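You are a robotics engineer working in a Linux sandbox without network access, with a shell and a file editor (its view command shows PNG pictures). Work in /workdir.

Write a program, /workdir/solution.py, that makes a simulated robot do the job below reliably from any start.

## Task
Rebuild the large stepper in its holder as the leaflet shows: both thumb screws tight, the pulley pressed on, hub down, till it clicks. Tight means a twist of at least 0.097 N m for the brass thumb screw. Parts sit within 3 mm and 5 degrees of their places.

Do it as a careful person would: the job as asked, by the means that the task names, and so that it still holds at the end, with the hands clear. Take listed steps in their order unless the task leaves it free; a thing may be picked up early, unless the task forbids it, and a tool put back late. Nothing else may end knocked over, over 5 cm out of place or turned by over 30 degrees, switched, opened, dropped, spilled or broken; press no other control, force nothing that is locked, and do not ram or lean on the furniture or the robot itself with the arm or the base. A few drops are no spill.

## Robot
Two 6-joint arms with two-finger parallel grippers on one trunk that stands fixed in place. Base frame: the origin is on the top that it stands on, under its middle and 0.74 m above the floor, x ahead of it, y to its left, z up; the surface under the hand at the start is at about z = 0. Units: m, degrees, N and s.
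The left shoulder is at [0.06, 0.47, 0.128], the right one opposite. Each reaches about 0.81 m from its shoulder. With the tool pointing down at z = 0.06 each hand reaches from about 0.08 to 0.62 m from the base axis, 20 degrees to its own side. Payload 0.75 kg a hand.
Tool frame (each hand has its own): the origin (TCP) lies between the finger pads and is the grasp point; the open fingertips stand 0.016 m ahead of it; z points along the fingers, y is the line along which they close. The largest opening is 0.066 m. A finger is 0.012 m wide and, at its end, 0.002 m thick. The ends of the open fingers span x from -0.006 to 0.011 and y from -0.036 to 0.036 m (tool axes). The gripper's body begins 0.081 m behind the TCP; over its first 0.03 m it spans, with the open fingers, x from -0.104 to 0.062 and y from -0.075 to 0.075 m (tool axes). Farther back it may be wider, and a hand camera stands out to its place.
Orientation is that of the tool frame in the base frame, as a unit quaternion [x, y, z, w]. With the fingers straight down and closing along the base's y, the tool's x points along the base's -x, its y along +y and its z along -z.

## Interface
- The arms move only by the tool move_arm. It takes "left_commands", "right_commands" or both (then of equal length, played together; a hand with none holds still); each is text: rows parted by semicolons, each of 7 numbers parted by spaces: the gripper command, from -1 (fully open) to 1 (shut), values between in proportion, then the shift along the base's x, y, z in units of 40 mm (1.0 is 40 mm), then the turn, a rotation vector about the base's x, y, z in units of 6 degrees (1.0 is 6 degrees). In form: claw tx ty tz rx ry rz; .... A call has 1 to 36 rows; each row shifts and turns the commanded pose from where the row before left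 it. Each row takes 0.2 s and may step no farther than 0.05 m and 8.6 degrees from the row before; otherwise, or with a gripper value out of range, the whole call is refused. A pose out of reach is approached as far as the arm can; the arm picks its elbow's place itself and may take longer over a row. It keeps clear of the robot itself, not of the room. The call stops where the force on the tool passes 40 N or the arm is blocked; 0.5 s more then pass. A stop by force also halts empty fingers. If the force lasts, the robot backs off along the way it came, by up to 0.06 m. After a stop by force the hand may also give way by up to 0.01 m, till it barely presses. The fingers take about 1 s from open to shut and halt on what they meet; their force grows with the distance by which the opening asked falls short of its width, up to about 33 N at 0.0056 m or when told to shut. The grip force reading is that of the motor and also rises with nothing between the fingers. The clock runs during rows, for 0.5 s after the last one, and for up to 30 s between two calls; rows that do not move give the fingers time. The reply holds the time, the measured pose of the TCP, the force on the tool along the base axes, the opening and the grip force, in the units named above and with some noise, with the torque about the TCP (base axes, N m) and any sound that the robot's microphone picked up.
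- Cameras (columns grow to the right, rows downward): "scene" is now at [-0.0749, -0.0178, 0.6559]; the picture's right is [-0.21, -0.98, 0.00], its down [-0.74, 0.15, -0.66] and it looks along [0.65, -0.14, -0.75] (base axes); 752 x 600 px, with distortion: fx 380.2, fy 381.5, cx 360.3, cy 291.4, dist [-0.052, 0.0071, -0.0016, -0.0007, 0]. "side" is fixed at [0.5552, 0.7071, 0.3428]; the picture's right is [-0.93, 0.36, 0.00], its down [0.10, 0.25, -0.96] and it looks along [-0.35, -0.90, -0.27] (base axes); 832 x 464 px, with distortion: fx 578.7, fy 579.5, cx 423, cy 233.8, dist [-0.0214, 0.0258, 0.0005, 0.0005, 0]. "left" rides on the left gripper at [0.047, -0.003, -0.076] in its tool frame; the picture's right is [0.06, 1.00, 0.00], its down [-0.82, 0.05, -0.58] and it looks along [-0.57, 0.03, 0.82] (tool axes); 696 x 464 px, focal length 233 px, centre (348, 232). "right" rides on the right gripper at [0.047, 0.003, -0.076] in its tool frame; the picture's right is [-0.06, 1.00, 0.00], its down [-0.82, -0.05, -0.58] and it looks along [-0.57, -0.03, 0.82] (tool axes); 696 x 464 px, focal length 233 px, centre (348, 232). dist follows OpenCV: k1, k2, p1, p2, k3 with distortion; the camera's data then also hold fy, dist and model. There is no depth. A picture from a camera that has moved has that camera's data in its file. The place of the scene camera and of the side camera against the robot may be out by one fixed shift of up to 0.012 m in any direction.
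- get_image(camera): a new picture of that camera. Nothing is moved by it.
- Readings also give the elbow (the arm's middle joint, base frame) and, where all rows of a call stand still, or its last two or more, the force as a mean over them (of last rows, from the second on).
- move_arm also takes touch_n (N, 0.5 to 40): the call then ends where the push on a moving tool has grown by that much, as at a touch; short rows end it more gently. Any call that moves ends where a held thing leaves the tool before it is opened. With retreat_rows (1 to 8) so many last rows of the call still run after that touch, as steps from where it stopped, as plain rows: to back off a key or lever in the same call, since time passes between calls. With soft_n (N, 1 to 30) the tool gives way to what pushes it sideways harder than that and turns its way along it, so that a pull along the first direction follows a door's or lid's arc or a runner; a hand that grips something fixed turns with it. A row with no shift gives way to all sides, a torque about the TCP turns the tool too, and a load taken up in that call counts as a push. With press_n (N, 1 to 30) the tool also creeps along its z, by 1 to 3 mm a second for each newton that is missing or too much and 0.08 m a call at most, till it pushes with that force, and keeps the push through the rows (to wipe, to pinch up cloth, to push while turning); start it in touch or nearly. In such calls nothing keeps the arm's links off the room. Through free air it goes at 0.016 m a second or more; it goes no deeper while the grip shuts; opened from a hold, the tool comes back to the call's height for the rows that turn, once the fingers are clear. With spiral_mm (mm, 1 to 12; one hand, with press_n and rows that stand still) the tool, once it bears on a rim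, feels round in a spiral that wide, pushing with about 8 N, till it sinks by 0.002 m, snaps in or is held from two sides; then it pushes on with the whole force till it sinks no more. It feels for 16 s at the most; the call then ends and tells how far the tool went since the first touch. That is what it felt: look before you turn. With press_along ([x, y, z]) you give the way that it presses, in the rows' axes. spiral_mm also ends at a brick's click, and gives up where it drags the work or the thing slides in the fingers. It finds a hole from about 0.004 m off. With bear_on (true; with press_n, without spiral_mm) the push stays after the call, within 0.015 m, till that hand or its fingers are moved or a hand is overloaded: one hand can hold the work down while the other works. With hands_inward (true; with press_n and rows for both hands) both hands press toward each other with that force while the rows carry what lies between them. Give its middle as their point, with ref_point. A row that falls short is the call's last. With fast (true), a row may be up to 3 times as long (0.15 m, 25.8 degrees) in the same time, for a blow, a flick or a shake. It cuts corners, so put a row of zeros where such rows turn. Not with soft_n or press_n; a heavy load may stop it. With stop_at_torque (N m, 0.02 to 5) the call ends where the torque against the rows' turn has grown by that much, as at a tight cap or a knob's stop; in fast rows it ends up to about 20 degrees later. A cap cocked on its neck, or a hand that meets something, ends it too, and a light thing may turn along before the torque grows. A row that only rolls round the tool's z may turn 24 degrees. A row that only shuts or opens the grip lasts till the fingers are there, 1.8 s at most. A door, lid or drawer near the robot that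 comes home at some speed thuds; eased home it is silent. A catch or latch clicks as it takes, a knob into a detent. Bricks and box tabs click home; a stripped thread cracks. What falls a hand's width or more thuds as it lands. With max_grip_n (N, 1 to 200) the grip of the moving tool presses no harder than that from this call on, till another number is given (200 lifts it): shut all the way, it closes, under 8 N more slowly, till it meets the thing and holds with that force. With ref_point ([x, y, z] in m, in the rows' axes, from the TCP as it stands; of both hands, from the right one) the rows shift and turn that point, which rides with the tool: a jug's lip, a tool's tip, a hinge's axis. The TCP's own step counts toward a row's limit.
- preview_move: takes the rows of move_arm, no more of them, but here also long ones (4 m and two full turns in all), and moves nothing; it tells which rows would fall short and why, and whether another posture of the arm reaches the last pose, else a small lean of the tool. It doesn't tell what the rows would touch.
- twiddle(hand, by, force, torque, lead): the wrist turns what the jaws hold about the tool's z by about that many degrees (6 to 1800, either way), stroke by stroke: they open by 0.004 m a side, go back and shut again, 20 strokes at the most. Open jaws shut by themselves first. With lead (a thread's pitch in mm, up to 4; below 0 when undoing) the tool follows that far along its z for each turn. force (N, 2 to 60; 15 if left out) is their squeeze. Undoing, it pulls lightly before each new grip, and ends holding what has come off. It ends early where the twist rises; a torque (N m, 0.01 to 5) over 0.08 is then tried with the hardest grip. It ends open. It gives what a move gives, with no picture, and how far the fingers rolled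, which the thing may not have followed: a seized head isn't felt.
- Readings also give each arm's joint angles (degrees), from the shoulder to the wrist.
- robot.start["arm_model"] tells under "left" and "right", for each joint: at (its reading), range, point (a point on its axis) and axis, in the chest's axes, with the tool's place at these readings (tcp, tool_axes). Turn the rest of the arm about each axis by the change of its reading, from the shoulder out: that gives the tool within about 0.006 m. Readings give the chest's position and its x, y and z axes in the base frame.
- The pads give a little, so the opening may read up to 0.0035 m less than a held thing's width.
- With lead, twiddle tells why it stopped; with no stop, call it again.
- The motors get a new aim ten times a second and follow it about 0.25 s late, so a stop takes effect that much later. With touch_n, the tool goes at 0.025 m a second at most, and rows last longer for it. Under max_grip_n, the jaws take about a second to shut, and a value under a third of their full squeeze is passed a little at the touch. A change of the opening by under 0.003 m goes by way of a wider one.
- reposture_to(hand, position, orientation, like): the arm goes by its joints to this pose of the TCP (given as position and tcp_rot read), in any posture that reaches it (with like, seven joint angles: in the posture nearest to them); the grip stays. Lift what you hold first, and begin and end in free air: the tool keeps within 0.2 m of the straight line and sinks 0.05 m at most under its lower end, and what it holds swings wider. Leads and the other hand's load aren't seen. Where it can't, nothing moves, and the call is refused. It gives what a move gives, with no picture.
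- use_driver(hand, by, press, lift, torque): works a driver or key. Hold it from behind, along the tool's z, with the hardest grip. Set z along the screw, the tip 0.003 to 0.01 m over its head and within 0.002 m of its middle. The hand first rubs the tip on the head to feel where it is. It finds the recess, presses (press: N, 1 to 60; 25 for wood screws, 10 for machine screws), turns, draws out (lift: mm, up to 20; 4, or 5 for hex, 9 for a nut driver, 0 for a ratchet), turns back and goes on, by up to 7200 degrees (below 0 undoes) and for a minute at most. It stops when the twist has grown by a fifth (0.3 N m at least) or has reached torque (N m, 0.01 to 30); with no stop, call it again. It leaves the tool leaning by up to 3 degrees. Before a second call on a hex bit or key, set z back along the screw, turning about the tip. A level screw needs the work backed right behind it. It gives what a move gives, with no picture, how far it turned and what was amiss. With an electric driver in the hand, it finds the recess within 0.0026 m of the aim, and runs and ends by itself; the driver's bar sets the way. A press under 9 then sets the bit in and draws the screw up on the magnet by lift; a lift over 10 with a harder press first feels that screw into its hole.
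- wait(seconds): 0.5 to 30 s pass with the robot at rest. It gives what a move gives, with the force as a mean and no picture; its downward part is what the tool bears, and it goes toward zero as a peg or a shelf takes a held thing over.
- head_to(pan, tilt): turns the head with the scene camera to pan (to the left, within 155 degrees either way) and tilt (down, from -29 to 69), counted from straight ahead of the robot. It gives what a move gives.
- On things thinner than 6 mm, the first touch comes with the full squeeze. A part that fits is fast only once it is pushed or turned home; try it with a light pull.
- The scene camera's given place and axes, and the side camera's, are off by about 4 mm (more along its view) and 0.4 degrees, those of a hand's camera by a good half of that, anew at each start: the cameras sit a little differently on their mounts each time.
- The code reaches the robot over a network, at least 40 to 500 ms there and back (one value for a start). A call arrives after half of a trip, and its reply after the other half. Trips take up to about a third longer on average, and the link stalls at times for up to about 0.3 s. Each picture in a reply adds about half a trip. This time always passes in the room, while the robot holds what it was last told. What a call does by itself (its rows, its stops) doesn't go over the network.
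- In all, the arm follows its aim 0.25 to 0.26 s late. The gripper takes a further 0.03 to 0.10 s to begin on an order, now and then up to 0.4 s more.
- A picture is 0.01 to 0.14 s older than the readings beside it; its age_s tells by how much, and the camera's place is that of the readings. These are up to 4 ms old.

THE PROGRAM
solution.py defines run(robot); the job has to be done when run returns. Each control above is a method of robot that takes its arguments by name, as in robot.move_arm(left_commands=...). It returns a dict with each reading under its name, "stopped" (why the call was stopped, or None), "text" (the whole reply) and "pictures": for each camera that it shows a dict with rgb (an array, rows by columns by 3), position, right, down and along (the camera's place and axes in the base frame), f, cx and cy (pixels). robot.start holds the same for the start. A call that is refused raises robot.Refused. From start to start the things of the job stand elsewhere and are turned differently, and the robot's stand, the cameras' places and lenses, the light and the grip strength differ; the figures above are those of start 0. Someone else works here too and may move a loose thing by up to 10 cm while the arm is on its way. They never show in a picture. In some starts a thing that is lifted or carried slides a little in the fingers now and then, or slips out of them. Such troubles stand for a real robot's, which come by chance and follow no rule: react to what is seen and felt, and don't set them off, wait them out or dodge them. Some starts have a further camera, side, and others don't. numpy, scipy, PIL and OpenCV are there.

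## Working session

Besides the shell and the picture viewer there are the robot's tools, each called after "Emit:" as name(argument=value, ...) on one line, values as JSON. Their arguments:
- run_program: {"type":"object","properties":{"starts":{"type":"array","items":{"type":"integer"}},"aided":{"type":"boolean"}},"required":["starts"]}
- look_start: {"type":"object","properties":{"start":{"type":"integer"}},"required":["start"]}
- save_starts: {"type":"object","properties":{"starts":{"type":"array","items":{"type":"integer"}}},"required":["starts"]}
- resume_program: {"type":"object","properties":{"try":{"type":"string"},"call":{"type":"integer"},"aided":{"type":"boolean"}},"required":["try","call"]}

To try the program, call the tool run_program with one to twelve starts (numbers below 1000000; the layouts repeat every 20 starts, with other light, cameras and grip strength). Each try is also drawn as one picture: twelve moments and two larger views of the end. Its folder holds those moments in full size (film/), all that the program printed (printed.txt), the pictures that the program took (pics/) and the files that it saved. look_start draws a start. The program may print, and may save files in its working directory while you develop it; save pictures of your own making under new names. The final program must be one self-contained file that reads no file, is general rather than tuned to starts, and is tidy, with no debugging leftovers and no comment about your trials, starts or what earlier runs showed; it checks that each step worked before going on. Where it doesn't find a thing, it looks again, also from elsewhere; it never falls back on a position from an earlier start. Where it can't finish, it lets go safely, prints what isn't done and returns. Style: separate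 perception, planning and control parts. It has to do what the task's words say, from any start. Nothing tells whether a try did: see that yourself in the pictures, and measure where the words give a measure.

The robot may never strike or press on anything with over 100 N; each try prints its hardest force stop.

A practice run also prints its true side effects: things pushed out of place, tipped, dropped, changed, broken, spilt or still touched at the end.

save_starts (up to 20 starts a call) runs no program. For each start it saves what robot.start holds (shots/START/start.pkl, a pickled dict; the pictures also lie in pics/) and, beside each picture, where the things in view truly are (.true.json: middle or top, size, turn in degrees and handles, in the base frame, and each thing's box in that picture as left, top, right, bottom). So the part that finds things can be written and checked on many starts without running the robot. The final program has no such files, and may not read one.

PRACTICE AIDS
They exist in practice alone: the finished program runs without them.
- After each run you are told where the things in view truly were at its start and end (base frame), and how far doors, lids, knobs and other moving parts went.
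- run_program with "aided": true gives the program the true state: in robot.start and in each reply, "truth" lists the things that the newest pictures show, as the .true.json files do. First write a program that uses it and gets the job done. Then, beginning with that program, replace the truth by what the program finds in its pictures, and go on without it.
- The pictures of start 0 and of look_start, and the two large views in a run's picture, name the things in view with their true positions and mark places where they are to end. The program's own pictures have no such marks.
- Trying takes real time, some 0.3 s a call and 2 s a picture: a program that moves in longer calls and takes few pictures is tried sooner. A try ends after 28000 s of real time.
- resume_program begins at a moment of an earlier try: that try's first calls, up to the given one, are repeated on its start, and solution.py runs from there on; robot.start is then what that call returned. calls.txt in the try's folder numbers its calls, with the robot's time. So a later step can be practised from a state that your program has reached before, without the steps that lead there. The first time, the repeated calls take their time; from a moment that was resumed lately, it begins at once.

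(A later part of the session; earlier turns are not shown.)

```bash
cd /workdir; cat src/j_job.py
```

```text
# =============================================================================
# The job, part 1: getting about, finding the parts and handling them
# =============================================================================
class Bench:
    """The robot at its table, with all that it believes about the things there."""
    EMPTY = 1.5 * MM        # shut fingers that are closer than this hold nothing

    def __init__(self, robot):
        self.robot, self.belief = robot, Belief()
        self.hands = [Hand(self.belief, name, robot.start) for name in ("left", "right")]
        self.arms = {hand: Arm(robot, hand) for hand in self.hands}
        self.things = [Thing(self.belief, kind)
                       for kind in (HOLDER, REAR_CAP, STATOR, ROTOR, FRONT_CAP, SCREW, SCREW, PULLEY)]
        self.holder, self.rear, self.stator, self.rotor, self.front, *self.screws, self.pulley = self.things
        self.eyes = Eyes(robot, self.belief, self.things)
        self.survey = Survey(robot, self.belief, self.things)
        self.parked, self.calibrated, self.sleeves = set(), set(), []
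        self.motor_checked = False
        self.in_work = None     # the part to look at again after a trouble
        for hand in self.hands:
            self.eyes.calibrate_mount(View(robot.start["pictures"][hand.name]), hand)

    # ---- where the parts belong ----
    def built(self):
        """The holder and what sits in it, from the top down."""
        return [thing for thing in self.things[::-1] if thing.seated] + [self.holder]

    def guide(self, thing):
        return {REAR_CAP: self.holder, STATOR: self.rear, ROTOR: self.stator, FRONT_CAP: self.stator,
                SCREW: self.front, PULLEY: self.rotor}[thing.kind]

    def seat(self, thing, guide=None):
        guide = guide or self.guide(thing)
        while guide is not self.holder and not guide.seated:
            guide = self.guide(guide)
        across = SCREW_HOLES[self.screws.index(thing)] if thing.kind is SCREW else (0, 0)
        return guide.T @ pose(np.r_[across, thing.kind.seat - guide.kind.seat] * MM)

    def height(self, thing):
        """How far a part stands above its seat, in mm."""
        return (inverse(self.seat(thing)) @ thing.T)[2, 3] / MM

    def over_motor(self, thing):
        """Whether any of a part is over the holder's frame."""
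        return np.abs(carry(inverse(self.holder.T) @ thing.T, np.vstack(thing.shape.skin))[:, :2]).max(axis=1).min() < 45 * MM

    def in_bore(self, thing):
        """Whether the stator is round a rotor's body or a screw's shank."""
        return (thing.kind in (ROTOR, SCREW) and self.stator.seated and self.height(thing) < thing.kind.gates[1] - 5
                and np.linalg.norm((thing.T - self.seat(thing))[:2, 3]) < 5 * MM)

    def shake(self):
        """Allows that a touch has moved what is built."""
        for thing in self.built():
            thing.loosen(*{HOLDER: (0.15, 0.1), REAR_CAP: (1, 0.2), FRONT_CAP: (1, 1)}.get(thing.kind, (0, 0.3)))

    # ---- getting about ----
    def held_by(self, hand):
        return [thing for thing in self.things if thing.parent is hand]

    def obstacles(self, but=()):
        bodies = [(carry(thing.T, corners), 0.0 if thing.identified else 4 * MM) for thing in self.things
                  if thing.found and thing not in but and not thing.held for corners in thing.shape.skin]
        fixed = [carry(T, SLEEVE.skin[0]) for T in self.sleeves] + self.survey.clutter + [TRUNK]
        return Obstacles(bodies + [(corners, 0.0) for corners in fixed], self.survey.leaflet)

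    def planner(self, thing, without=None):
        return Planner(self.hands, thing.kind, self.seat(thing), self.obstacles(but=(thing, without)), self.survey.places)

    def travel(self, hand, goal):
        self.parked.discard(hand)
        self.arms[hand].travel(goal, [carry(inverse(hand.T) @ thing.T, np.vstack(thing.shape.skin)) for thing in self.held_by(hand)])

    def park(self, but=None):
        for hand in self.hands:
            if hand is not but and hand not in self.parked:
                side = np.sign(hand.linkage.shoulder[1])
                self.travel(hand, pose((0.33, 0.30 * side, 0.25)) @ tool_pose(-side * 30 * DEG, 0))
                self.parked.add(hand)

    def call_on(self, hand):
        """Clears the other hand away. A hand's first looks, and the first after a trouble, are at the motor."""
        self.park(but=hand)
        if hand not in self.calibrated or not self.motor_checked:
            self.check_motor(hand)
        return self.arms[hand]

    def nearest_hand(self, point):
        return min(self.hands, key=lambda hand: np.linalg.norm(point - hand.linkage.shoulder))

    # ---- looking ----
    def view(self, hand, point, distance, swings=range(-90, 91, 30), oblique=False):
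        """Takes a hand's camera to where it sees a point. Gives whether it could."""
        goal, cost = plan_viewpoint(hand, point, distance + 0.08 * len(self.held_by(hand)), self.obstacles(), swings, oblique)
        if cost == np.inf:
            return False
        if not self.held_by(hand):
            self.arms[hand].claw = claw_for(FULL_OPENING)
        self.travel(hand, goal)
        return True

    def watch(self, hand, things):
        """A look that has to show the first of the things. Gives those that it shows."""
        seen = self.eyes.look(hand, things)
        if things[0] not in seen:
            raise Trouble(f"the {things[0].kind.name} isn't where it should be")
        return seen

    def find(self, thing):
        """Looks over the table from the head, and then with each hand from several places, till the thing shows."""
        self.park()
        for pan in 0, 20, -20:
            if not thing.found:
                self.survey.from_head(pan)
        for x, y in itertools.product((0.27, 0.48), (0.05, -0.05, 0.25, -0.25)) if self.survey.leaflet else ():
            point = np.array([x, y, 0.0])
            hand = self.nearest_hand(point)
            if not thing.found:
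                self.park(but=hand)
                if self.view(hand, point, 0.2):
                    self.survey.from_hand(self.eyes.picture(hand), hand)
        if not thing.found:
            self.survey.refuted.clear()
            thing.strayed = True
            raise Trouble(f"the {thing.kind.name} isn't to be seen")

    def inspect(self, hand, thing):
        """Makes sure from close by of a thing that was seen from afar."""
        point = thing.middle
        point[2] = max(carry(thing.T, Z * 0.7 * thing.kind.height * MM)[2], BOARD_HEIGHT + 0.7 * thing.kind.height * MM)
        for swings, oblique, margin in (((-30, 0, 30), thing.kind is PULLEY, 0.02), ((30, 60, 90), True, 0.015),
                                        ((-30, -60, -90), True, 0.01), (range(-90, 91, 30), False, 0.0)):
            if self.view(hand, point, 0.075, swings, oblique) and self.eyes.identify(hand, thing, margin):
                return self.eyes.assume_level(thing)
        self.survey.refute(thing)
        raise Trouble(f"the {thing.kind.name} isn't where it was seen")

    def check_motor(self, hand):
        """Looks at what is built from several sides, which also shows the arm's errors."""
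        built, seen = self.built(), set()
        middle = carry(self.holder.T, Z * MM * max(thing.kind.seat + thing.kind.height for thing in built) / 2)
        for swings, distance in ((-60, -45, -30), 0.15), ((30, 45, 60), 0.12), ((-15, 0, 15), 0.10):
            if self.view(hand, middle, distance, swings):
                seen.update(self.eyes.look(hand, built[::-1]))
            missing = [] if self.held_by(hand) else [
                thing for k, thing in enumerate(built[:-1])
                if thing not in seen and (thing.kind is SCREW or not seen.intersection(built[:k]))]
            if hand in self.calibrated and self.holder in seen and not missing:
                break
        if self.holder not in seen:
            self.holder.lose()
            raise Trouble("the holder isn't where it was seen")
        self.holder.identified = self.motor_checked = True
        self.calibrated.add(hand)
        for thing in missing:
            self.doubt(thing)
        if missing:
            raise Trouble(f"the {missing[0].kind.name} has left its place")

    def doubt(self, thing):
        """A part is no longer known to be where it was. Over the motor it is looked for there first."""
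        thing.doubts += 1
        if not self.over_motor(thing) or thing.doubts > 3:
            return thing.lose()
        in_bore, seat = self.in_bore(thing), self.seat(thing)
        if not (thing.held or in_bore):
            return thing.set_loose(thing.T, spread((4, 4, 8), 6))
        stops = [gate for gate in thing.kind.gates if 8 < gate < self.height(thing) + 3] + [0]
        thing.set_loose(seat @ pose(Z * stops[0] * MM) @ turn(Z * yaw_of(inverse(seat) @ thing.T)),
                        spread((1, 1, 5), 1) if in_bore else spread((4, 4, 8), 6))
        thing.guises = [(thing.shape, pose(Z * (stop - stops[0]) * MM)) for stop in stops[1:]]

    # ---- taking and leaving ----
    def align(self, hand, work, goal, watched, across, along, enough=lambda: False):
        """Brings the frame work() to goal(), looks and corrects till it is within so many mm."""
        for _ in range(3):
            if enough():
                return
            self.arms[hand].bring(work(), goal())
            self.watch(hand, watched)
            error = to_twist(inverse(goal()) @ work())
            if np.linalg.norm(error[:2]) + abs(error[5]) * 15 * MM < across * MM and abs(error[2]) < along * MM:
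                return

    def align_grip(self, hand, thing, grip, above, watched, across, along):
        touch = pose(grip.touch, thing.T[:3, :3].T)
        self.align(hand, lambda: hand.T @ inverse(grip.T) @ touch, lambda: raised(thing.T @ touch, above),
                   [thing, *watched], across, along)

    def reach_for(self, hand, thing, grip, opening, watched=()):
        """Comes down on a thing from above till it lies between the open fingers."""
        above = overhang(thing.shape, thing.T, thing.T @ grip.T) + 5 * MM
        self.arms[hand].claw = claw_for(opening)
        self.travel(hand, raised(thing.T @ grip.T, above + 0.015))
        self.watch(hand, [thing, *watched])
        self.align_grip(hand, thing, grip, above, watched, 2.2, 4)
        self.align_grip(hand, thing, grip, 0.0, watched, 1.6, 1.5)

    def pick(self, thing, plan):
        hand, arm, kind = plan.hand, self.call_on(plan.hand), thing.kind
        self.in_work = thing
        self.reach_for(hand, thing, plan.grip, plan.grip.approach_opening)
        arm.set_opening(0)
        if abs(hand.opening - plan.grip.width + MM) > 4 * MM:
            raise Trouble(f"the fingers missed the {kind.name}")
        if thing.shape is SLEEVED_SCREW:
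            self.sleeves.append(thing.T)
            thing.shape = kind.shape
        rest, touch = thing.T, carry(inverse(hand.T) @ thing.T, plan.grip.touch)
        thing.attach(hand, spread(1.2, 1.5))
        arm.slack.load, arm.heard = kind.mass, ""
        arm.move(raised(hand.T, (45 if kind is SCREW else 25) * MM), 0.008)
        thing.loosen(1, 2)
        self.check_hold(hand, thing)
        if kind is not SCREW and carry(hand.T, touch)[2] - carry(thing.T, plan.grip.touch)[2] > 5 * MM:
            self.set_down(hand, thing, rest)
            raise Trouble(f"the {kind.name} has slid in the fingers")

    def check_hold(self, hand, thing, others=()):
        if hand.opening < self.EMPTY:
            raise Trouble(f"the {thing.kind.name} has left the fingers")
        thing.guided = self.in_bore(thing)
        thing.loosen(0.2, 0.3)
        return self.watch(hand, [thing, *others])

    def let_go(self, hand, thing):
        """Opens the fingers and draws them clear of a thing."""
        arm = self.arms[hand]
        arm.slack.load = 0.0
        arm.relax()
        arm.set_opening(release_opening(hand.opening + MM))
        arm.move(raised(hand.T, overhang(thing.shape, thing.T, hand.T) + 0.02), 0.008)

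    def set_down(self, hand, thing, goal):
        self.arms[hand].bring(thing.T, raised(goal, -4 * MM), 0.003, free=False)
        thing.attach(None, spread(2, 3))
        self.let_go(hand, thing)
        self.watch(hand, [thing])
        self.eyes.assume_level(thing)

    def put_down(self, hand, thing):
        """Leaves a held part where it can be taken again: on the table, or a screw in its sleeve."""
        putting = self.planner(thing).putting(hand, inverse(thing.T) @ hand.T, hand.opening)
        if putting:
            goal, rim = putting[1], 0.0
        elif thing.kind is SCREW and self.sleeves:
            sleeve = self.sleeves.pop()
            goal, rim = standing(*sleeve[:3, 3], yaw_of(thing.T)), 34 * MM
        else:
            raise Trouble(f"there is no place to put the {thing.kind.name}")
        self.travel(hand, raised(goal, rim + 0.025) @ inverse(thing.T) @ hand.T)
        self.check_hold(hand, thing)
        self.align(hand, lambda: thing.T, lambda: raised(goal, rim + 0.008), [thing], 1.0 if rim else 3, 3)
        self.set_down(hand, thing, goal)
        thing.identified, thing.guises = False, []

    def abandon(self, hand, thing):
        """Lowers a held part, as it hangs, onto a free place and lets go."""
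        corners, obstacles = carry(thing.T, np.vstack(thing.shape.skin)), self.obstacles()
        foot = np.r_[thing.middle[:2], corners[:, 2].min()]
        goal = min((pose(point - foot) @ hand.T for point, _ in self.survey.places if obstacles.clearance(point[None], 0.06) > 0.05),
                   key=lambda T: pose_cost(hand, T, 0.03, obstacles, hand.opening), default=pose(-Z * foot[2]) @ hand.T)
        self.travel(hand, raised(goal, 0.02))
        self.arms[hand].move(goal, 0.003, free=False)
        thing.lose()
        self.let_go(hand, thing)

    def make_sure_of(self, thing):
        if not thing.found:
            self.find(thing)
        if not thing.identified:
            plan = self.planner(thing).transfer(thing.T)
            hand = plan.hand if plan else self.nearest_hand(thing.middle)
            self.call_on(hand)
            self.inspect(hand, thing)

    def blocker(self, thing):
        """The loose neighbour without which a part could be taken, or None."""
        apart = lambda other: np.linalg.norm(other.middle - thing.middle)
        near = [other for other in self.things[1:] if other is not thing and other.found and other.parent is None
                and other.shape is not SLEEVED_SCREW and apart(other) < 0.15]
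        return next((other for other in sorted(near, key=apart) if self.planner(thing, other).relay(thing.T)), None)

    def shift(self, thing, make_room=True):
        """Moves a part to a better place on the table, and stands it up if that can be done. Or moves what blocks it."""
        if not thing.held:
            self.make_sure_of(thing)
            plan = self.planner(thing).relay(thing.T)
< truncated lines 291-338 >
...er()

    # ---- setting a part in ----
    def sits(self, thing):
        """Whether a part is down on its seat, and turned so that the screws can pass."""
        kind, off = thing.kind, inverse(self.seat(thing)) @ thing.T
        askew = abs(wrap(yaw_of(off), 2 * np.pi / kind.symmetry)) if kind.symmetry else 0.0
        return (abs(self.height(thing)) < (8 if kind is SCREW else np.clip(kind.gates[-1] / 2, 1.6, 3))
                and np.linalg.norm(off[:2, 3]) < 3 * MM and tilt_of(off) < (2 if kind.symmetry else 5) * DEG
                and askew < (1.8 if kind is STATOR else 4) * DEG and (self.clicked or kind is not PULLEY))

    def settle(self, thing, down=True):
        """Takes in that a part is in its place: level, within its play and, if it is down, at its height."""
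        guide, seat, kind = self.guide(thing), self.seat(thing), thing.kind
        lean, depth = 0.3 if kind in (ROTOR, SCREW) else 0.1, 0.1 if down and kind is not SCREW else 20
        thing.attach(guide, spread(0.3, 0.3) if down else spread((1, 1, 1.5), 1))
        yaw = yaw_of(inverse(seat) @ thing.T)
        thing.relabel(turn(-Z * (np.round(yaw / np.pi) * np.pi if kind.symmetry else yaw)))
        sitting = inverse(guide.T) @ seat @ turn(Z * yaw_of(inverse(seat) @ thing.T))
        self.belief.update(self.belief.get(thing), sitting, np.linalg.inv(spread((kind.play, kind.play, depth), (lean, lean, 1e3))))

    def lower(self, hand, thing, goal):
        """Lowers a held part towards a goal where it may meet something, and looks how far it got."""
        self.arms[hand].bring(thing.T, goal, 0.003, free=False)
        self.shake()
        self.check_hold(hand, thing, self.built())

    def pass_gate(self, hand, thing, gate, over):
        """Pecks at an opening till a held part has entered it; over(height, aside) gives poses on its axis."""
        inside = lambda: self.height(thing) < max(gate - 2.5, 1.3)
        lead = np.zeros(2)
        for peck in range(self.PECKS):
            search = 0.2 * peck * (peck > 1) * np.array([np.cos(2.4 * peck), np.sin(2.4 * peck)])
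            aside = lead + search
            if peck or gate == thing.kind.gates[0]:
                self.align(hand, lambda: thing.T, lambda: over(gate + 5, aside), [thing, *self.built()], 1.3, 3.5, inside)
            elif self.height(thing) > gate + 9:
                self.lower(hand, thing, over(gate + 4))
            if not inside():
                self.lower(hand, thing, over(gate - 6, aside))
            if not inside() and self.height(thing) < gate - 1.5 and tilt_of(inverse(self.seat(thing)) @ thing.T) < 1.5 * DEG:
                self.lower(hand, thing, over(gate - 9, aside))
            if inside():
                return
            off = inverse(self.seat(thing)) @ thing.T
            towards_free_side = np.clip(off[:2, 2] / (5 * DEG), -0.6, 0.6)
            lead = np.clip(lead + 0.35 * (search - off[:2, 3] / MM) + towards_free_side, -2, 2)
        raise Trouble(f"the {thing.kind.name} doesn't go in")

    def thread(self, screw):
        """Takes in that a screw passes through its hole in the front cap."""
        point = self.front.estimate().inverse() @ screw.estimate() @ pose(Z * (SCREW.gates[0] - 3 - self.height(screw)) * MM)
        miss = np.r_[np.array(SCREW_HOLES[self.screws.index(screw)]) * MM - point.T[:2, 3], 0]
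        if np.linalg.norm(miss) > 6 * MM:
            raise Trouble("the thumb screw isn't in its hole")
        self.belief.update(point, pose(miss) @ point.T, np.diag([1, 1, 0, 0, 0, 0]) / (0.4 * MM) ** 2)

    def pass_stator(self, hand, screw, yaw):
        """Steers the loose front cap, by the screw that is in it, till the stator's hole takes the screw."""
        gate, lead = SCREW.gates[1], np.zeros(3)
        over = lambda height: pose(lead) @ self.seat(screw, self.stator) @ pose(Z * height * MM) @ turn(Z * yaw)
        self.thread(screw)
        self.lower(hand, screw, over(gate + 5))
        for _ in range(2 * self.PECKS):
            self.thread(screw)
            if self.height(screw) < gate - 2.5:
                return
            around = self.stator.T[:3, :3] @ unit([1, -1, 0])
            askew = around * (around @ (self.seat(screw, self.stator) - self.seat(screw))[:3, 3])
            if np.linalg.norm(askew) < 0.6 * MM and self.height(screw) > gate + 1.5:
                lead = 0.5 * lead
                self.lower(hand, screw, over(gate - 8))
            else:
                lead = askew + unit(askew) * min(np.linalg.norm(askew), 0.7 * MM)
                self.lower(hand, screw, over(gate + 4))
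        raise Trouble("the thumb screw doesn't go into the stator")

    def press_home(self, hand, pulley, over):
        """Presses harder and harder till the click is heard."""
        for depth in 5, 9, 13, 17, 22:
            if "snap" not in self.arms[hand].heard:
                self.lower(hand, pulley, over(-depth))
        self.clicked = "snap" in self.arms[hand].heard

    def set_in(self, hand, thing, yaw):
        kind = thing.kind
        over = lambda height, aside=(0, 0): self.seat(thing) @ pose(np.r_[aside, height] * MM) @ turn(Z * yaw)
        self.travel(hand, over(kind.gates[0] + ARRIVAL) @ inverse(thing.T) @ hand.T)
        if len(self.check_hold(hand, thing, self.built())) < 2:
            raise Trouble("the holder isn't where it was")
        for gate in kind.gates[:1 if kind is SCREW else None]:
            self.pass_gate(hand, thing, gate, over)
        if kind is SCREW:
            self.pass_stator(hand, thing, yaw)
            for height in 20, 1:
                self.lower(hand, thing, over(height))
                self.thread(thing)
        elif kind is PULLEY:
            self.press_home(hand, thing, over)
        elif self.height(thing) > 1:
            self.lower(hand, thing, over(-5))

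    def install(self, thing):
        """Takes a part one move nearer to its seat: onto it, or else to where it can be taken well."""
        if not thing.held:
            self.make_sure_of(thing)
            if self.sits(thing):
                return self.settle(thing)
            plan = self.planner(thing).transfer(thing.T)
            if plan is None:
                self.setbacks[self.install, thing] += 0.5
                return self.shift(thing)
            self.pick(thing, plan)
        hand = thing.parent
        cost, yaw = self.planner(thing).setting(hand, inverse(thing.T) @ hand.T, hand.opening)
        if cost == np.inf or (thing.tries >= 2 and thing.kind is not SCREW):
            self.setbacks[self.install, thing] += 0.5
            return self.put_down(hand, thing)
        thing.tries += 1
        self.call_on(hand)
        self.in_work = thing
        self.set_in(hand, thing, yaw)
        thing.attach(None, spread(0.7, 1.0))
        if thing.kind in (ROTOR, SCREW):
            self.settle(thing, down=False)
        self.let_go(hand, thing)
        self.shake()
        self.watch(hand, [thing] + [other for other in self.built() if other is not thing])
        if thing is self.rear and not (self.view(hand, thing.middle, 0.075) and self.eyes.plug_shows(hand, thing)):
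            raise Trouble("the rear end cap's plug doesn't show in the holder's gap")
        if not self.sits(thing):
            thing.attach(None, 0.0)
            raise Trouble(f"the {thing.kind.name} isn't down on its seat")
        self.settle(thing)
        self.turns_left[thing] = self.RUN_DOWN
        self.twists.pop(thing, None)

    # ---- tightening ----
    def grip_head(self, hand, screw, stance, roll, squeeze):
        """Takes hold of a screw's head with the wrist rolled to that angle. The wrist rolls there above the shaft."""
        arm = self.arms[hand]
        roll -= hand.angles_for(screw.T @ twist_grip(*stance, 0.0).T)[5]
        grip = twist_grip(*stance, roll)
        back = hand.angles_for(screw.T @ grip.T)[5] - hand.angles[5]
        if np.linalg.norm((hand.T - screw.T @ grip.T)[:3, 3]) > 0.015:
            self.reach_for(hand, screw, grip, TWIST_OPENING, [self.front])
        else:
            if abs(back) > 5 * DEG:
                arm.move(raised(hand.T, 0.022), 0.008, still=0)
                arm.roll(back)
                self.align_grip(hand, screw, grip, 0.014, [self.front], 2.6, 6)
            self.align_grip(hand, screw, grip, 0.0, [self.front], 1.6, 2)
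        arm.set_opening(0, squeeze)
        if abs(hand.opening - grip.width + MM) > 3 * MM:
            raise Trouble("the fingers missed the thumb screw")
        arm.relax(sink=1 * MM)

    def leave_head(self, hand, screw):
        self.arms[hand].set_opening(TWIST_OPENING)
        self.belief.loosen(screw, spread((0, 0, 0.7), 0))
        self.shake()

    def run_down(self, hand, screw, stance):
        """Spins a screw in with long strokes. The grip is light, so that it slips once the head is down."""
        arm = self.arms[hand]
        while self.turns_left[screw] > 30 * DEG:
            stroke = min(self.STROKE, self.turns_left[screw])
            self.grip_head(hand, screw, stance, -self.STROKE / 2, 10)
            self.turns_left[screw] -= stroke
            arm.roll(stroke - 2 * arm.FEEL)
            self.free_twists[hand] += [arm.feel(), arm.feel()]
            self.leave_head(hand, screw)

    def firm_turn(self, hand, screw, stance):
        """One hard grip, turned in short steps. Gives the screw's twist over each three steps in a row."""
        self.grip_head(hand, screw, stance, hand.angles[5] if hand.angles[5] < 50 * DEG else -self.STROKE / 2, 200)
        gripped, torques = hand.T[:3, 3], []
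        while len(torques) < 3 or (len(torques) < 16 and np.linalg.norm(hand.T[:3, 3] - gripped) < 2.5 * MM):
            torques.append(self.arms[hand].feel())
        self.leave_head(hand, screw)
        return np.convolve(torques, np.ones(3) / 3, "valid") - np.median(self.free_twists[hand] or [0.1])

    def tighten(self, screw):
        """Runs a screw down, then turns it with hard grips till it has put up the twist asked for time and again."""
        plan = plan_twist(self.hands, screw, self.obstacles(but=[screw]))
        if plan is None:
            raise Trouble("no hand can turn the thumb screw")
        _, hand, *stance = plan
        arm, felt = self.call_on(hand), [0.0] * self.PROOFS
        self.turns_left.setdefault(screw, 0.0)
        self.run_down(hand, screw, stance)
        for grips_left in range(10)[::-1]:
            felt = sorted([*felt, *self.firm_turn(hand, screw, stance)])[-self.PROOFS:]
            if felt[0] >= (self.TIGHT if grips_left else self.RESISTING):
                self.twists[screw] = np.mean(felt)
                return arm.move(raised(hand.T, 0.03), 0.008)
            if felt[-1] < self.RESISTING and self.height(screw) > 1.3:
                self.turns_left[screw] = (self.height(screw) - 0.7) / self.PITCH * 2 * np.pi
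                break
        raise Trouble("the thumb screw doesn't get tight")

    # ---- the closed motor ----
    def leans(self):
        """Whether it has been rocked onto the rim of the holder's frame."""
        return self.front.seated and tilt_of(self.rear.T) > 2 * DEG

    def review(self, holder):
        """Checks it after a trouble and at the end."""
        hand = self.nearest_hand(holder.middle)
        self.park(but=hand)
        if self.view(hand, self.front.middle, 0.11) and self.eyes.rocked(hand, holder, self.rear, self.front) and not self.leans():
            self.settle(self.rear)
        self.check_motor(hand)

    def straighten(self, front):
        """Takes it low down, reaching past the front cap, and slides its foot off the rim."""
        down = -Z * 30 * MM
        low_grips = [Grip(pose(down) @ grip.T, grip.touch + down, grip.width) for grip in grips(FRONT_CAP, front.T)]
        plan = cheapest(self.planner(front).takings(front.T, low_grips))
        if plan is None:
            raise Trouble("no hand can straighten the motor")
        hand, arm = plan.hand, self.call_on(plan.hand)
        self.reach_for(hand, front, plan.grip, FULL_OPENING, [self.stator])
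        arm.set_opening(0, 10)
        low_side = unit(front.T[:3, 2] * [1, 1, 0])
        arm.move(pose((5 * low_side - 3 * Z) * MM) @ hand.T, 0.002, free=False)
        self.let_go(hand, front)
        self.belief.loosen(self.rear, ROCKING)
        self.settle(self.rear)
        self.shake()
        self.motor_checked = False

    # ---- the order of things ----
    def steps_left(self):
        """The steps that aren't done, in the leaflet's order, each as a method and its part."""
        return ([(self.straighten, self.front)] * bool(self.leans())
                + [(self.install, thing) for thing in self.things[1:-1] if not thing.seated]
                + [(self.tighten, screw) for screw in self.screws if screw not in self.twists or not screw.seated]
                + [(self.install, self.pulley)] * (not self.pulley.seated))

    def next_step(self):
        if not self.holder.found:
            return self.find, self.holder
        if self.front.seated and not self.motor_checked:
            return self.review, self.holder
        steps = self.steps_left()
        if not steps:
            return None
        in_the_way = [thing for thing in self.things[1:] if thing is not steps[0][1]
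                      and thing.found and not thing.seated and (thing.held or self.over_motor(thing))]
        return (self.shift, in_the_way[0]) if in_the_way else steps[0]

    def attempt(self, method, *arguments):
        try:
            method(*arguments)
        except Exception as trouble:    # a Trouble, a refused call or a fit that fell apart
            print("Trouble:", trouble)
            return False
        return True

    def run(self):
        fine = True
        while (step := self.next_step()) and self.setbacks[step] < self.TRIES:
            left = len(self.steps_left())
            fine = self.attempt(*step) if fine else self.attempt(self.recover)
            self.setbacks[step] += 0.1 if fine else 1
            self.motor_checked &= not left or bool(self.steps_left())
        self.wind_up()

    def wind_up(self):
        """Leaves nothing in the hands, draws them clear and tells what isn't done."""
        for hand in self.hands:
            for thing in self.held_by(hand):
                for way in self.put_down, self.abandon:
                    if thing.held:
                        self.attempt(way, hand, thing)
                if thing.held:
                    thing.lose()
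            if self.arms[hand].claw > 0.99:
                self.attempt(self.arms[hand].set_opening, release_opening(hand.opening + 0.005))
        self.attempt(self.park)
        for method, thing in self.steps_left():
            print(f"Not done: {method.__name__} the {thing.kind.name}.")
        for twist in self.twists.values():
            if twist < self.TIGHT:
                print(f"A thumb screw is down, but its twist read only {twist:.3f} N m.")


def run(robot):
    Job(robot).run()
```

```bash
cd /workdir; sed -n 286,342p src/j_job.py; cat src/f_eyes.py
```

```text
    def shift(self, thing, make_room=True):
        """Moves a part to a better place on the table, and stands it up if that can be done. Or moves what blocks it."""
        if not thing.held:
            self.make_sure_of(thing)
            plan = self.planner(thing).relay(thing.T)
            if plan is None and make_room and (neighbour := self.blocker(thing)):
                return self.shift(neighbour, make_room=False)
            if plan is None:
                self.in_work = thing
                raise Trouble(f"no hand can take the {thing.kind.name}")
            self.pick(thing, plan)
        self.put_down(thing.parent, thing)

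    def recover(self):
        """Draws the hands back, with what they still hold, and looks over the table anew."""
        for hand, arm in self.arms.items():
            for thing in self.held_by(hand):
                arm.send([], still=6)
                thing.loosen(2, 3)
                if hand.opening < self.EMPTY:
                    self.doubt(thing)
                    self.in_work = None
            if not self.held_by(hand):
                arm.slack.load = 0.0
                if arm.claw > 0.99:
                    arm.set_opening(release_opening(hand.opening + 0.005))
            if hand not in self.parked:
                arm.move(raised(hand.T, 0.04), 0.006)
        if self.in_work and self.in_work.found and not self.in_work.parent:
            self.doubt(self.in_work)
        self.in_work, self.motor_checked = None, False
        self.park()
        self.survey.from_head(0)


# =============================================================================
# The job, part 2: building the motor
# =============================================================================
class Job(Bench):
    TRIES = 10                  # at each step
    PECKS = 8                   # at each gate
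    PITCH = 0.8                 # mm, of a thumb screw
    RUN_DOWN = 2200 * DEG       # takes a screw that rests on its thread just down to the cap
    STROKE = 320 * DEG
    TIGHT = 0.097               # N m
    RESISTING = 0.06            # a twist that no free screw shows
    PROOFS = 10                 # so many of the noisy readings have to show a twist

    def __init__(self, robot):
        super().__init__(robot)
        self.turns_left, self.twists, self.free_twists = {}, {}, {hand: [] for hand in self.hands}
        self.clicked = False
        self.setbacks = Counter()

    # ---- setting a part in ----
    def sits(self, thing):
        """Whether a part is down on its seat, and turned so that the screws can pass."""


# =============================================================================
# Perception, part 3: following the things with the hands' cameras
# =============================================================================
FIT_FLOOR = spread(0.15, 0.15)      # no fit is trusted more than this
ROCKING = spread((1, 1, 1.5), (3, 3, 0))    # how the whole motor can move in its holder


def merit(fit):
    return fit.support * min(1.0, fit.visible / 20) - 0.004 * fit.surprise ** 2


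def locate(view, shape, prior, covariance, screens, moves=(np.eye(4),), round_=False):
    """The best fit of a shape anywhere that the prior allows; moves are leans or slides to search from."""
    corners = np.vstack(shape.skin)
    size = np.linalg.norm(corners, axis=1).max()
    across = np.eye(3) - np.outer(*[unit(prior[:3, :3].T @ prior[:3, 3])] * 2)
    reach = 3 * np.sqrt(np.linalg.eigvalsh(across @ covariance[:3, :3] @ across)[-1])
    spin = 0.0 if round_ else 2.5 * np.sqrt(covariance[5, 5])
    pixel = np.linalg.norm(prior[:3, 3]) / view.focal
    if reach + spin * size < 4 * pixel and len(moves) == 1:
        return fit_edges(view, shape, prior, covariance, screens=screens, reaches=(5, 3, 2.5))
    step = 5 * pixel / size
    yaws = np.arange(-int(spin / step), int(spin / step) + 1) * step
    found = [search_shifts(view, shape, prior @ move @ turn(Z * yaw), reach, screens) for yaw in yaws for move in moves]
    starts = [prior] + [T for _, T in sorted(found, key=lambda entry: -entry[0])[:2 + len(moves) // 4]]
    return max((fit_edges(view, shape, prior, covariance, start, screens) for start in starts), key=merit)


def evidence(fit):
    """Like merit, but a fit that accounts for more edges counts for more."""
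    return fit.visible * (merit(fit) - 0.5)


def guises(thing):
    """How a thing seen from afar may truly rest: its shape and its pose in the believed frame."""
    kind, found = thing.kind, [(thing.shape, np.eye(4))] + thing.guises
    if kind.symmetry:
        return [(shape, T @ turn(Z * quarter * np.pi / 2)) for shape, T in found for quarter in range(4 // kind.symmetry)]
    return found


def wobbles(kind, T, leaning):
    """Moves, in its own frame, to search for a resting thing from. It may lean on the edge of something."""
    if abs(T[2, 2]) < 0.7:
        across = unit(np.cross(Z, T[:3, 2]))
        turns = [Z * yaw + across * pitch for yaw in (0, -7, 7, -14, 14) for pitch in ((-14, -7, 7, 14) if leaning else (0,))]
    else:
        turns = [lean * np.r_[way, 0] for lean in (12, 24) for way in circle(1, count=8)[1]] if leaning else [0 * Z]
    return [turned_about(T, kind.middle(T), vector * DEG) for vector in turns]


STREAKED = {ROTOR: (69, 83, 3.2, 5), PULLEY: (10.3, 14.2, 9.4, 6)}     # the shaft and the teeth: from, to, radius, half width


def streak_side(view, kind, T, screens):
    """Near 1 if a part's lengthwise streaks show at the right end, near -1 if at the other, 0 if that can't be seen."""
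    low, high, radius, half = STREAKED[kind]
    aside, streaks = np.linspace(-half, half, 19)[:, None], []
    for end in T, T @ kind.end_for_end:
        facing = unit(inverse(end)[:3, 3] * [1, 1, 0])
        arc = facing * np.sqrt(np.maximum(radius ** 2 - aside ** 2, 0)) + np.cross(Z, facing) * aside
        points = carry(end, (arc + np.linspace(low, high, 11)[:, None, None] * Z) * MM)
        clear = view.holds(view.project(points[:, 9]), 10)
        for shape, place, margin in [(kind.shape, end, -0.3 * MM), *screens]:
            clear &= ~shape.hides(carry(inverse(place), points[:, 9]), inverse(place)[:3, 3], margin)
        if clear.sum() < 5:
            return 0.0
        steps = np.median(np.diff(view.sample(view.tones[..., 0], view.project(points[clear])), axis=1), axis=0)
        streaks.append(np.abs(steps - np.median(steps)).sum() + view.faint)
    return (streaks[0] - streaks[1]) / sum(streaks)


def plug_side(view, T, screens):
    """Above 0 if the rear cap's plug shows on its own side, below 0 if on the opposite one. A hidden side tells nothing."""
    shown = []
    for side in T, T @ turn(Z * np.pi):
        drawn = trace(view, PLUG, side, [(PLUGLESS_CAP, side, 0.6 * MM), *screens])
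        found, sure = edge_candidates(view, drawn, 2.5) if len(drawn.pixels) else np.zeros((2, 0, 1))
        support = (np.sqrt(sure) * np.exp(-0.5 * found ** 2)).max(axis=1)
        shown.append(drawn.weights @ (support - 0.6) / max(drawn.weights.sum(), 12))
    return shown[0] - shown[1]


class Eyes:
    """Takes pictures with the hands' cameras and brings the belief up to date."""
    CONVINCING = 0.55       # the merit of a fit that is believed anywhere
    PASSABLE = 0.45         # and of one that is believed where the thing was expected

    def __init__(self, robot, belief, things):
        self.robot, self.belief, self.things = robot, belief, things

    def picture(self, hand):
        view = View(self.robot.get_image(camera=hand.name)["pictures"][hand.name])
        hand.note_reading(view.place @ inverse(hand.given_mount))
        return view

    def calibrate_mount(self, view, hand):
        """Finds how the camera sits on the hand from where the fingers show."""
        seen = hand.state("mount").inverse()
        fit = fit_edges(view, fingers_shape(hand.opening), seen.T, self.belief.covariance(seen), reaches=(14, 8, 4, 2.5))
        if fit.support > 0.75:
            self.belief.update(seen, fit.T, fit.information, spread(0.1, 0.05), fit.pull)
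        return fit.support > 0.75

    def screens(self, hand, thing):
        """What may hide a thing: the fingers and the things next to it."""
        to_camera = inverse(hand.camera().T)
        near = [other for other in self.things if other is not thing and other.found
                and (other.parent is hand or np.linalg.norm(other.T[:3, 3] - thing.T[:3, 3]) < 0.12)]
        return [(fingers_shape(hand.opening), to_camera @ hand.T, 0.8 * MM)] + [
            (other.shape, to_camera @ other.T, 0.0 if other.parent or other.kind is HOLDER else 1 * MM)
            for other in near]

    def fit(self, view, hand, thing, doubt=0.0, guise=None, **options):
        shape, label = guise or (thing.shape, np.eye(4))
        seen = hand.camera().inverse() @ thing.estimate() @ label
        return locate(view, shape, seen.T, self.belief.covariance(seen) + FIT_FLOOR + doubt,
                      self.screens(hand, thing), round_=not thing.kind.symmetry, **options)

    def accept(self, hand, thing, fit):
        if merit(fit) < (self.PASSABLE if fit.visible > 40 else self.CONVINCING):
            return False
        self.belief.update(hand.camera().inverse() @ thing.estimate(), fit.T, fit.information, FIT_FLOOR, fit.pull)
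        return True

    def measure(self, view, hand, thing):
        """Finds a thing where it should be, unless it shows clearly better a little way off."""
        fit, moved = self.fit(view, hand, thing), None
        if thing.held:
            searches = ((1.5, 2), 0.95, 0.035, [np.eye(4)]), ((5, 7), 0.7, 0.1, thing.slides())
        else:
            searches = ((4, 5), 0.7, 0.1, [np.eye(4)]),
        for doubt, content, gain, moves in searches:
            if merit(fit) < content and fit.visible > 25:
                wider = self.fit(view, hand, thing, thing.freedom(*doubt), moves=moves)
                if merit(wider) > max(merit(fit) + gain, self.CONVINCING) and wider.visible > 25:
                    fit, moved = wider, doubt
        if moved:
            thing.loosen(*np.array(moved) * max(1.0, fit.surprise / 2))
        return self.accept(hand, thing, fit)

    def look(self, hand, things):
        """One picture. Gives those of the things that it shows."""
        view = self.picture(hand)
        return [thing for thing in things if self.measure(view, hand, thing)]

    def rocked(self, hand, holder, foot, top):
        """One picture. Takes in that the stack of parts has been rocked on its foot, if its top shows clearly better so."""
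        view = self.picture(hand)
        if not self.measure(view, hand, holder):
            return False
        lever = adjoint(inverse(top.T) @ foot.T)
        still, moved = (self.fit(view, hand, top, top.freedom(1, 2) + doubt) for doubt in (0.0, lever @ ROCKING @ lever.T))
        if merit(moved) < max(merit(still) + 0.12, 0.65):
            return False
        self.belief.loosen(foot, ROCKING)
        return self.accept(hand, top, moved)

    def other_ways(self, view, hand, thing, count=4):
        """Guises for the likeliest directions that a round part may point in, if it rests anyhow."""
        T, to_camera, screens = thing.T, inverse(hand.camera().T), self.screens(hand, thing)
        ways = [np.r_[way * np.cos(rise), np.sin(rise)] for rise in np.array([0, -22, 22, -45, 45, 68]) * DEG
                for way in circle(1, count=int(30 * np.cos(rise)))[1]]
        labels = [turned_about(T, thing.middle, rotation_vector(swing(T[:3, 2], way))) for way in ways + [Z]]
        labels = [label for label in labels if (T @ label)[2, 3] > -0.015]     # not through the table
        labels.sort(key=lambda label: -search_shifts(view, thing.kind.shape, to_camera @ T @ label, 14 * MM, screens)[0])
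        chosen = []
        for label in labels:
            if all(angle_between(label[:3, 2], other[:3, 2]) > 30 * DEG for other in chosen):
                chosen.append(label)
        return [(thing.kind.shape, label) for label in chosen[:count]]

    def fit_guises(self, view, hand, thing, options):
        """Fits each guise, also leaning if none fits well. Gives each one's fit, guise and doubt, the best first."""
        kind, found = thing.kind, []
        for leaning in False, True:
            for shape, label in options:
                T = thing.T @ label
                doubt = kind.resting_doubt(T, 4, 8) * (leaning or abs(label[2, 2]) < 0.999)
                fit = self.fit(view, hand, thing, doubt, (shape, label), moves=wobbles(kind, T, leaning))
                found.append((fit, (shape, label), doubt))
            if max(merit(entry[0]) for entry in found) > 0.7:
                break
        return sorted(found, key=lambda entry: -(merit if kind.symmetry else evidence)(entry[0]))

    def right_way_round(self, view, hand, thing, found):
        """Those fits, or ones with the other end up if the picture says so, and whether it is plain."""
        kind, (fit, (shape, label), _) = thing.kind, found[0]
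        if kind in (REAR_CAP, FRONT_CAP):
            turned = self.fit_guises(view, hand, thing, [(shape, T @ kind.end_for_end) for _, T in guises(thing)])
            lead = (evidence(fit) - evidence(turned[0][0])) / max(fit.visible, turned[0][0].visible, 1)
            return found if lead > 0 else turned, abs(lead) > 0.04
        if kind is PULLEY or (kind is ROTOR and not is_upright(thing.T @ label)):
            side = streak_side(view, kind, fit.T, self.screens(hand, thing))
            return found if side > -0.15 else self.fit_guises(view, hand, thing, [(shape, label @ kind.end_for_end)]), abs(side) > 0.3
        return found, True

    def miscoloured(self, view, hand, thing, T):
        """Whether a part would be in plain view at T, in the camera's frame, and yet its paints don't show there."""
        camera, middle = hand.camera().T, thing.kind.middle(T)[None]
        hidden = any(shape.hides(carry(inverse(place), middle), inverse(place)[:3, 3], margin)[0]
                     for shape, place, margin in self.screens(hand, thing))
        return not hidden and Chart(view, camera).coat(thing.kind, camera @ T) < 0.3

    def identify(self, hand, thing, margin):
        """The first close look: which way round does the thing rest? Any other way has to fit worse by the margin."""
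        view, kind = self.picture(hand), thing.kind
        options = guises(thing) + (self.other_ways(view, hand, thing) if thing.strayed and not kind.symmetry else [])
        found, plain = self.right_way_round(view, hand, thing, self.fit_guises(view, hand, thing, options))
        fit, (shape, label), doubt = found[0]
        rivals = [other for other, _, _ in found if merit(other) > merit(fit) - margin and not kind.alike(other.T, fit.T)]
        plug = plug_side(view, fit.T, self.screens(hand, thing)) if kind is REAR_CAP else 1.0
        if merit(fit) < self.CONVINCING or (margin and (rivals or not plain or abs(plug) < 0.25)):
            return False
        if (thing.strayed or thing.doubts) and self.miscoloured(view, hand, thing, fit.T):
            return False
        thing.shape = shape
        thing.relabel(label)
        self.belief.loosen(thing, doubt)
        thing.identified = self.accept(hand, thing, fit)
        if plug < 0:
            thing.relabel(turn(Z * np.pi))
        return True

    def plug_shows(self, hand, cap):
        """One picture. Whether the rear cap's plug is on the side where it is believed to be."""
        view = self.picture(hand)
        return self.measure(view, hand, cap) and plug_side(view, inverse(hand.camera().T) @ cap.T, self.screens(hand, cap)) > 0.1

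    def assume_level(self, thing):
        """If a thing seems to stand level, on the table or on a board, it does."""
        T = thing.T
        sigma = np.sqrt(np.diag(self.belief.covariance(thing.estimate())))
        if tilt_of(T) < 2 * DEG + 2 * sigma[3:5].max() < 7 * DEG:
            level = standing(*T[:3, 3], yaw_of(T))
            self.belief.update(thing.estimate(), level, np.diag([0, 0, 0, 1, 1, 0]) / (0.25 * DEG) ** 2)
```

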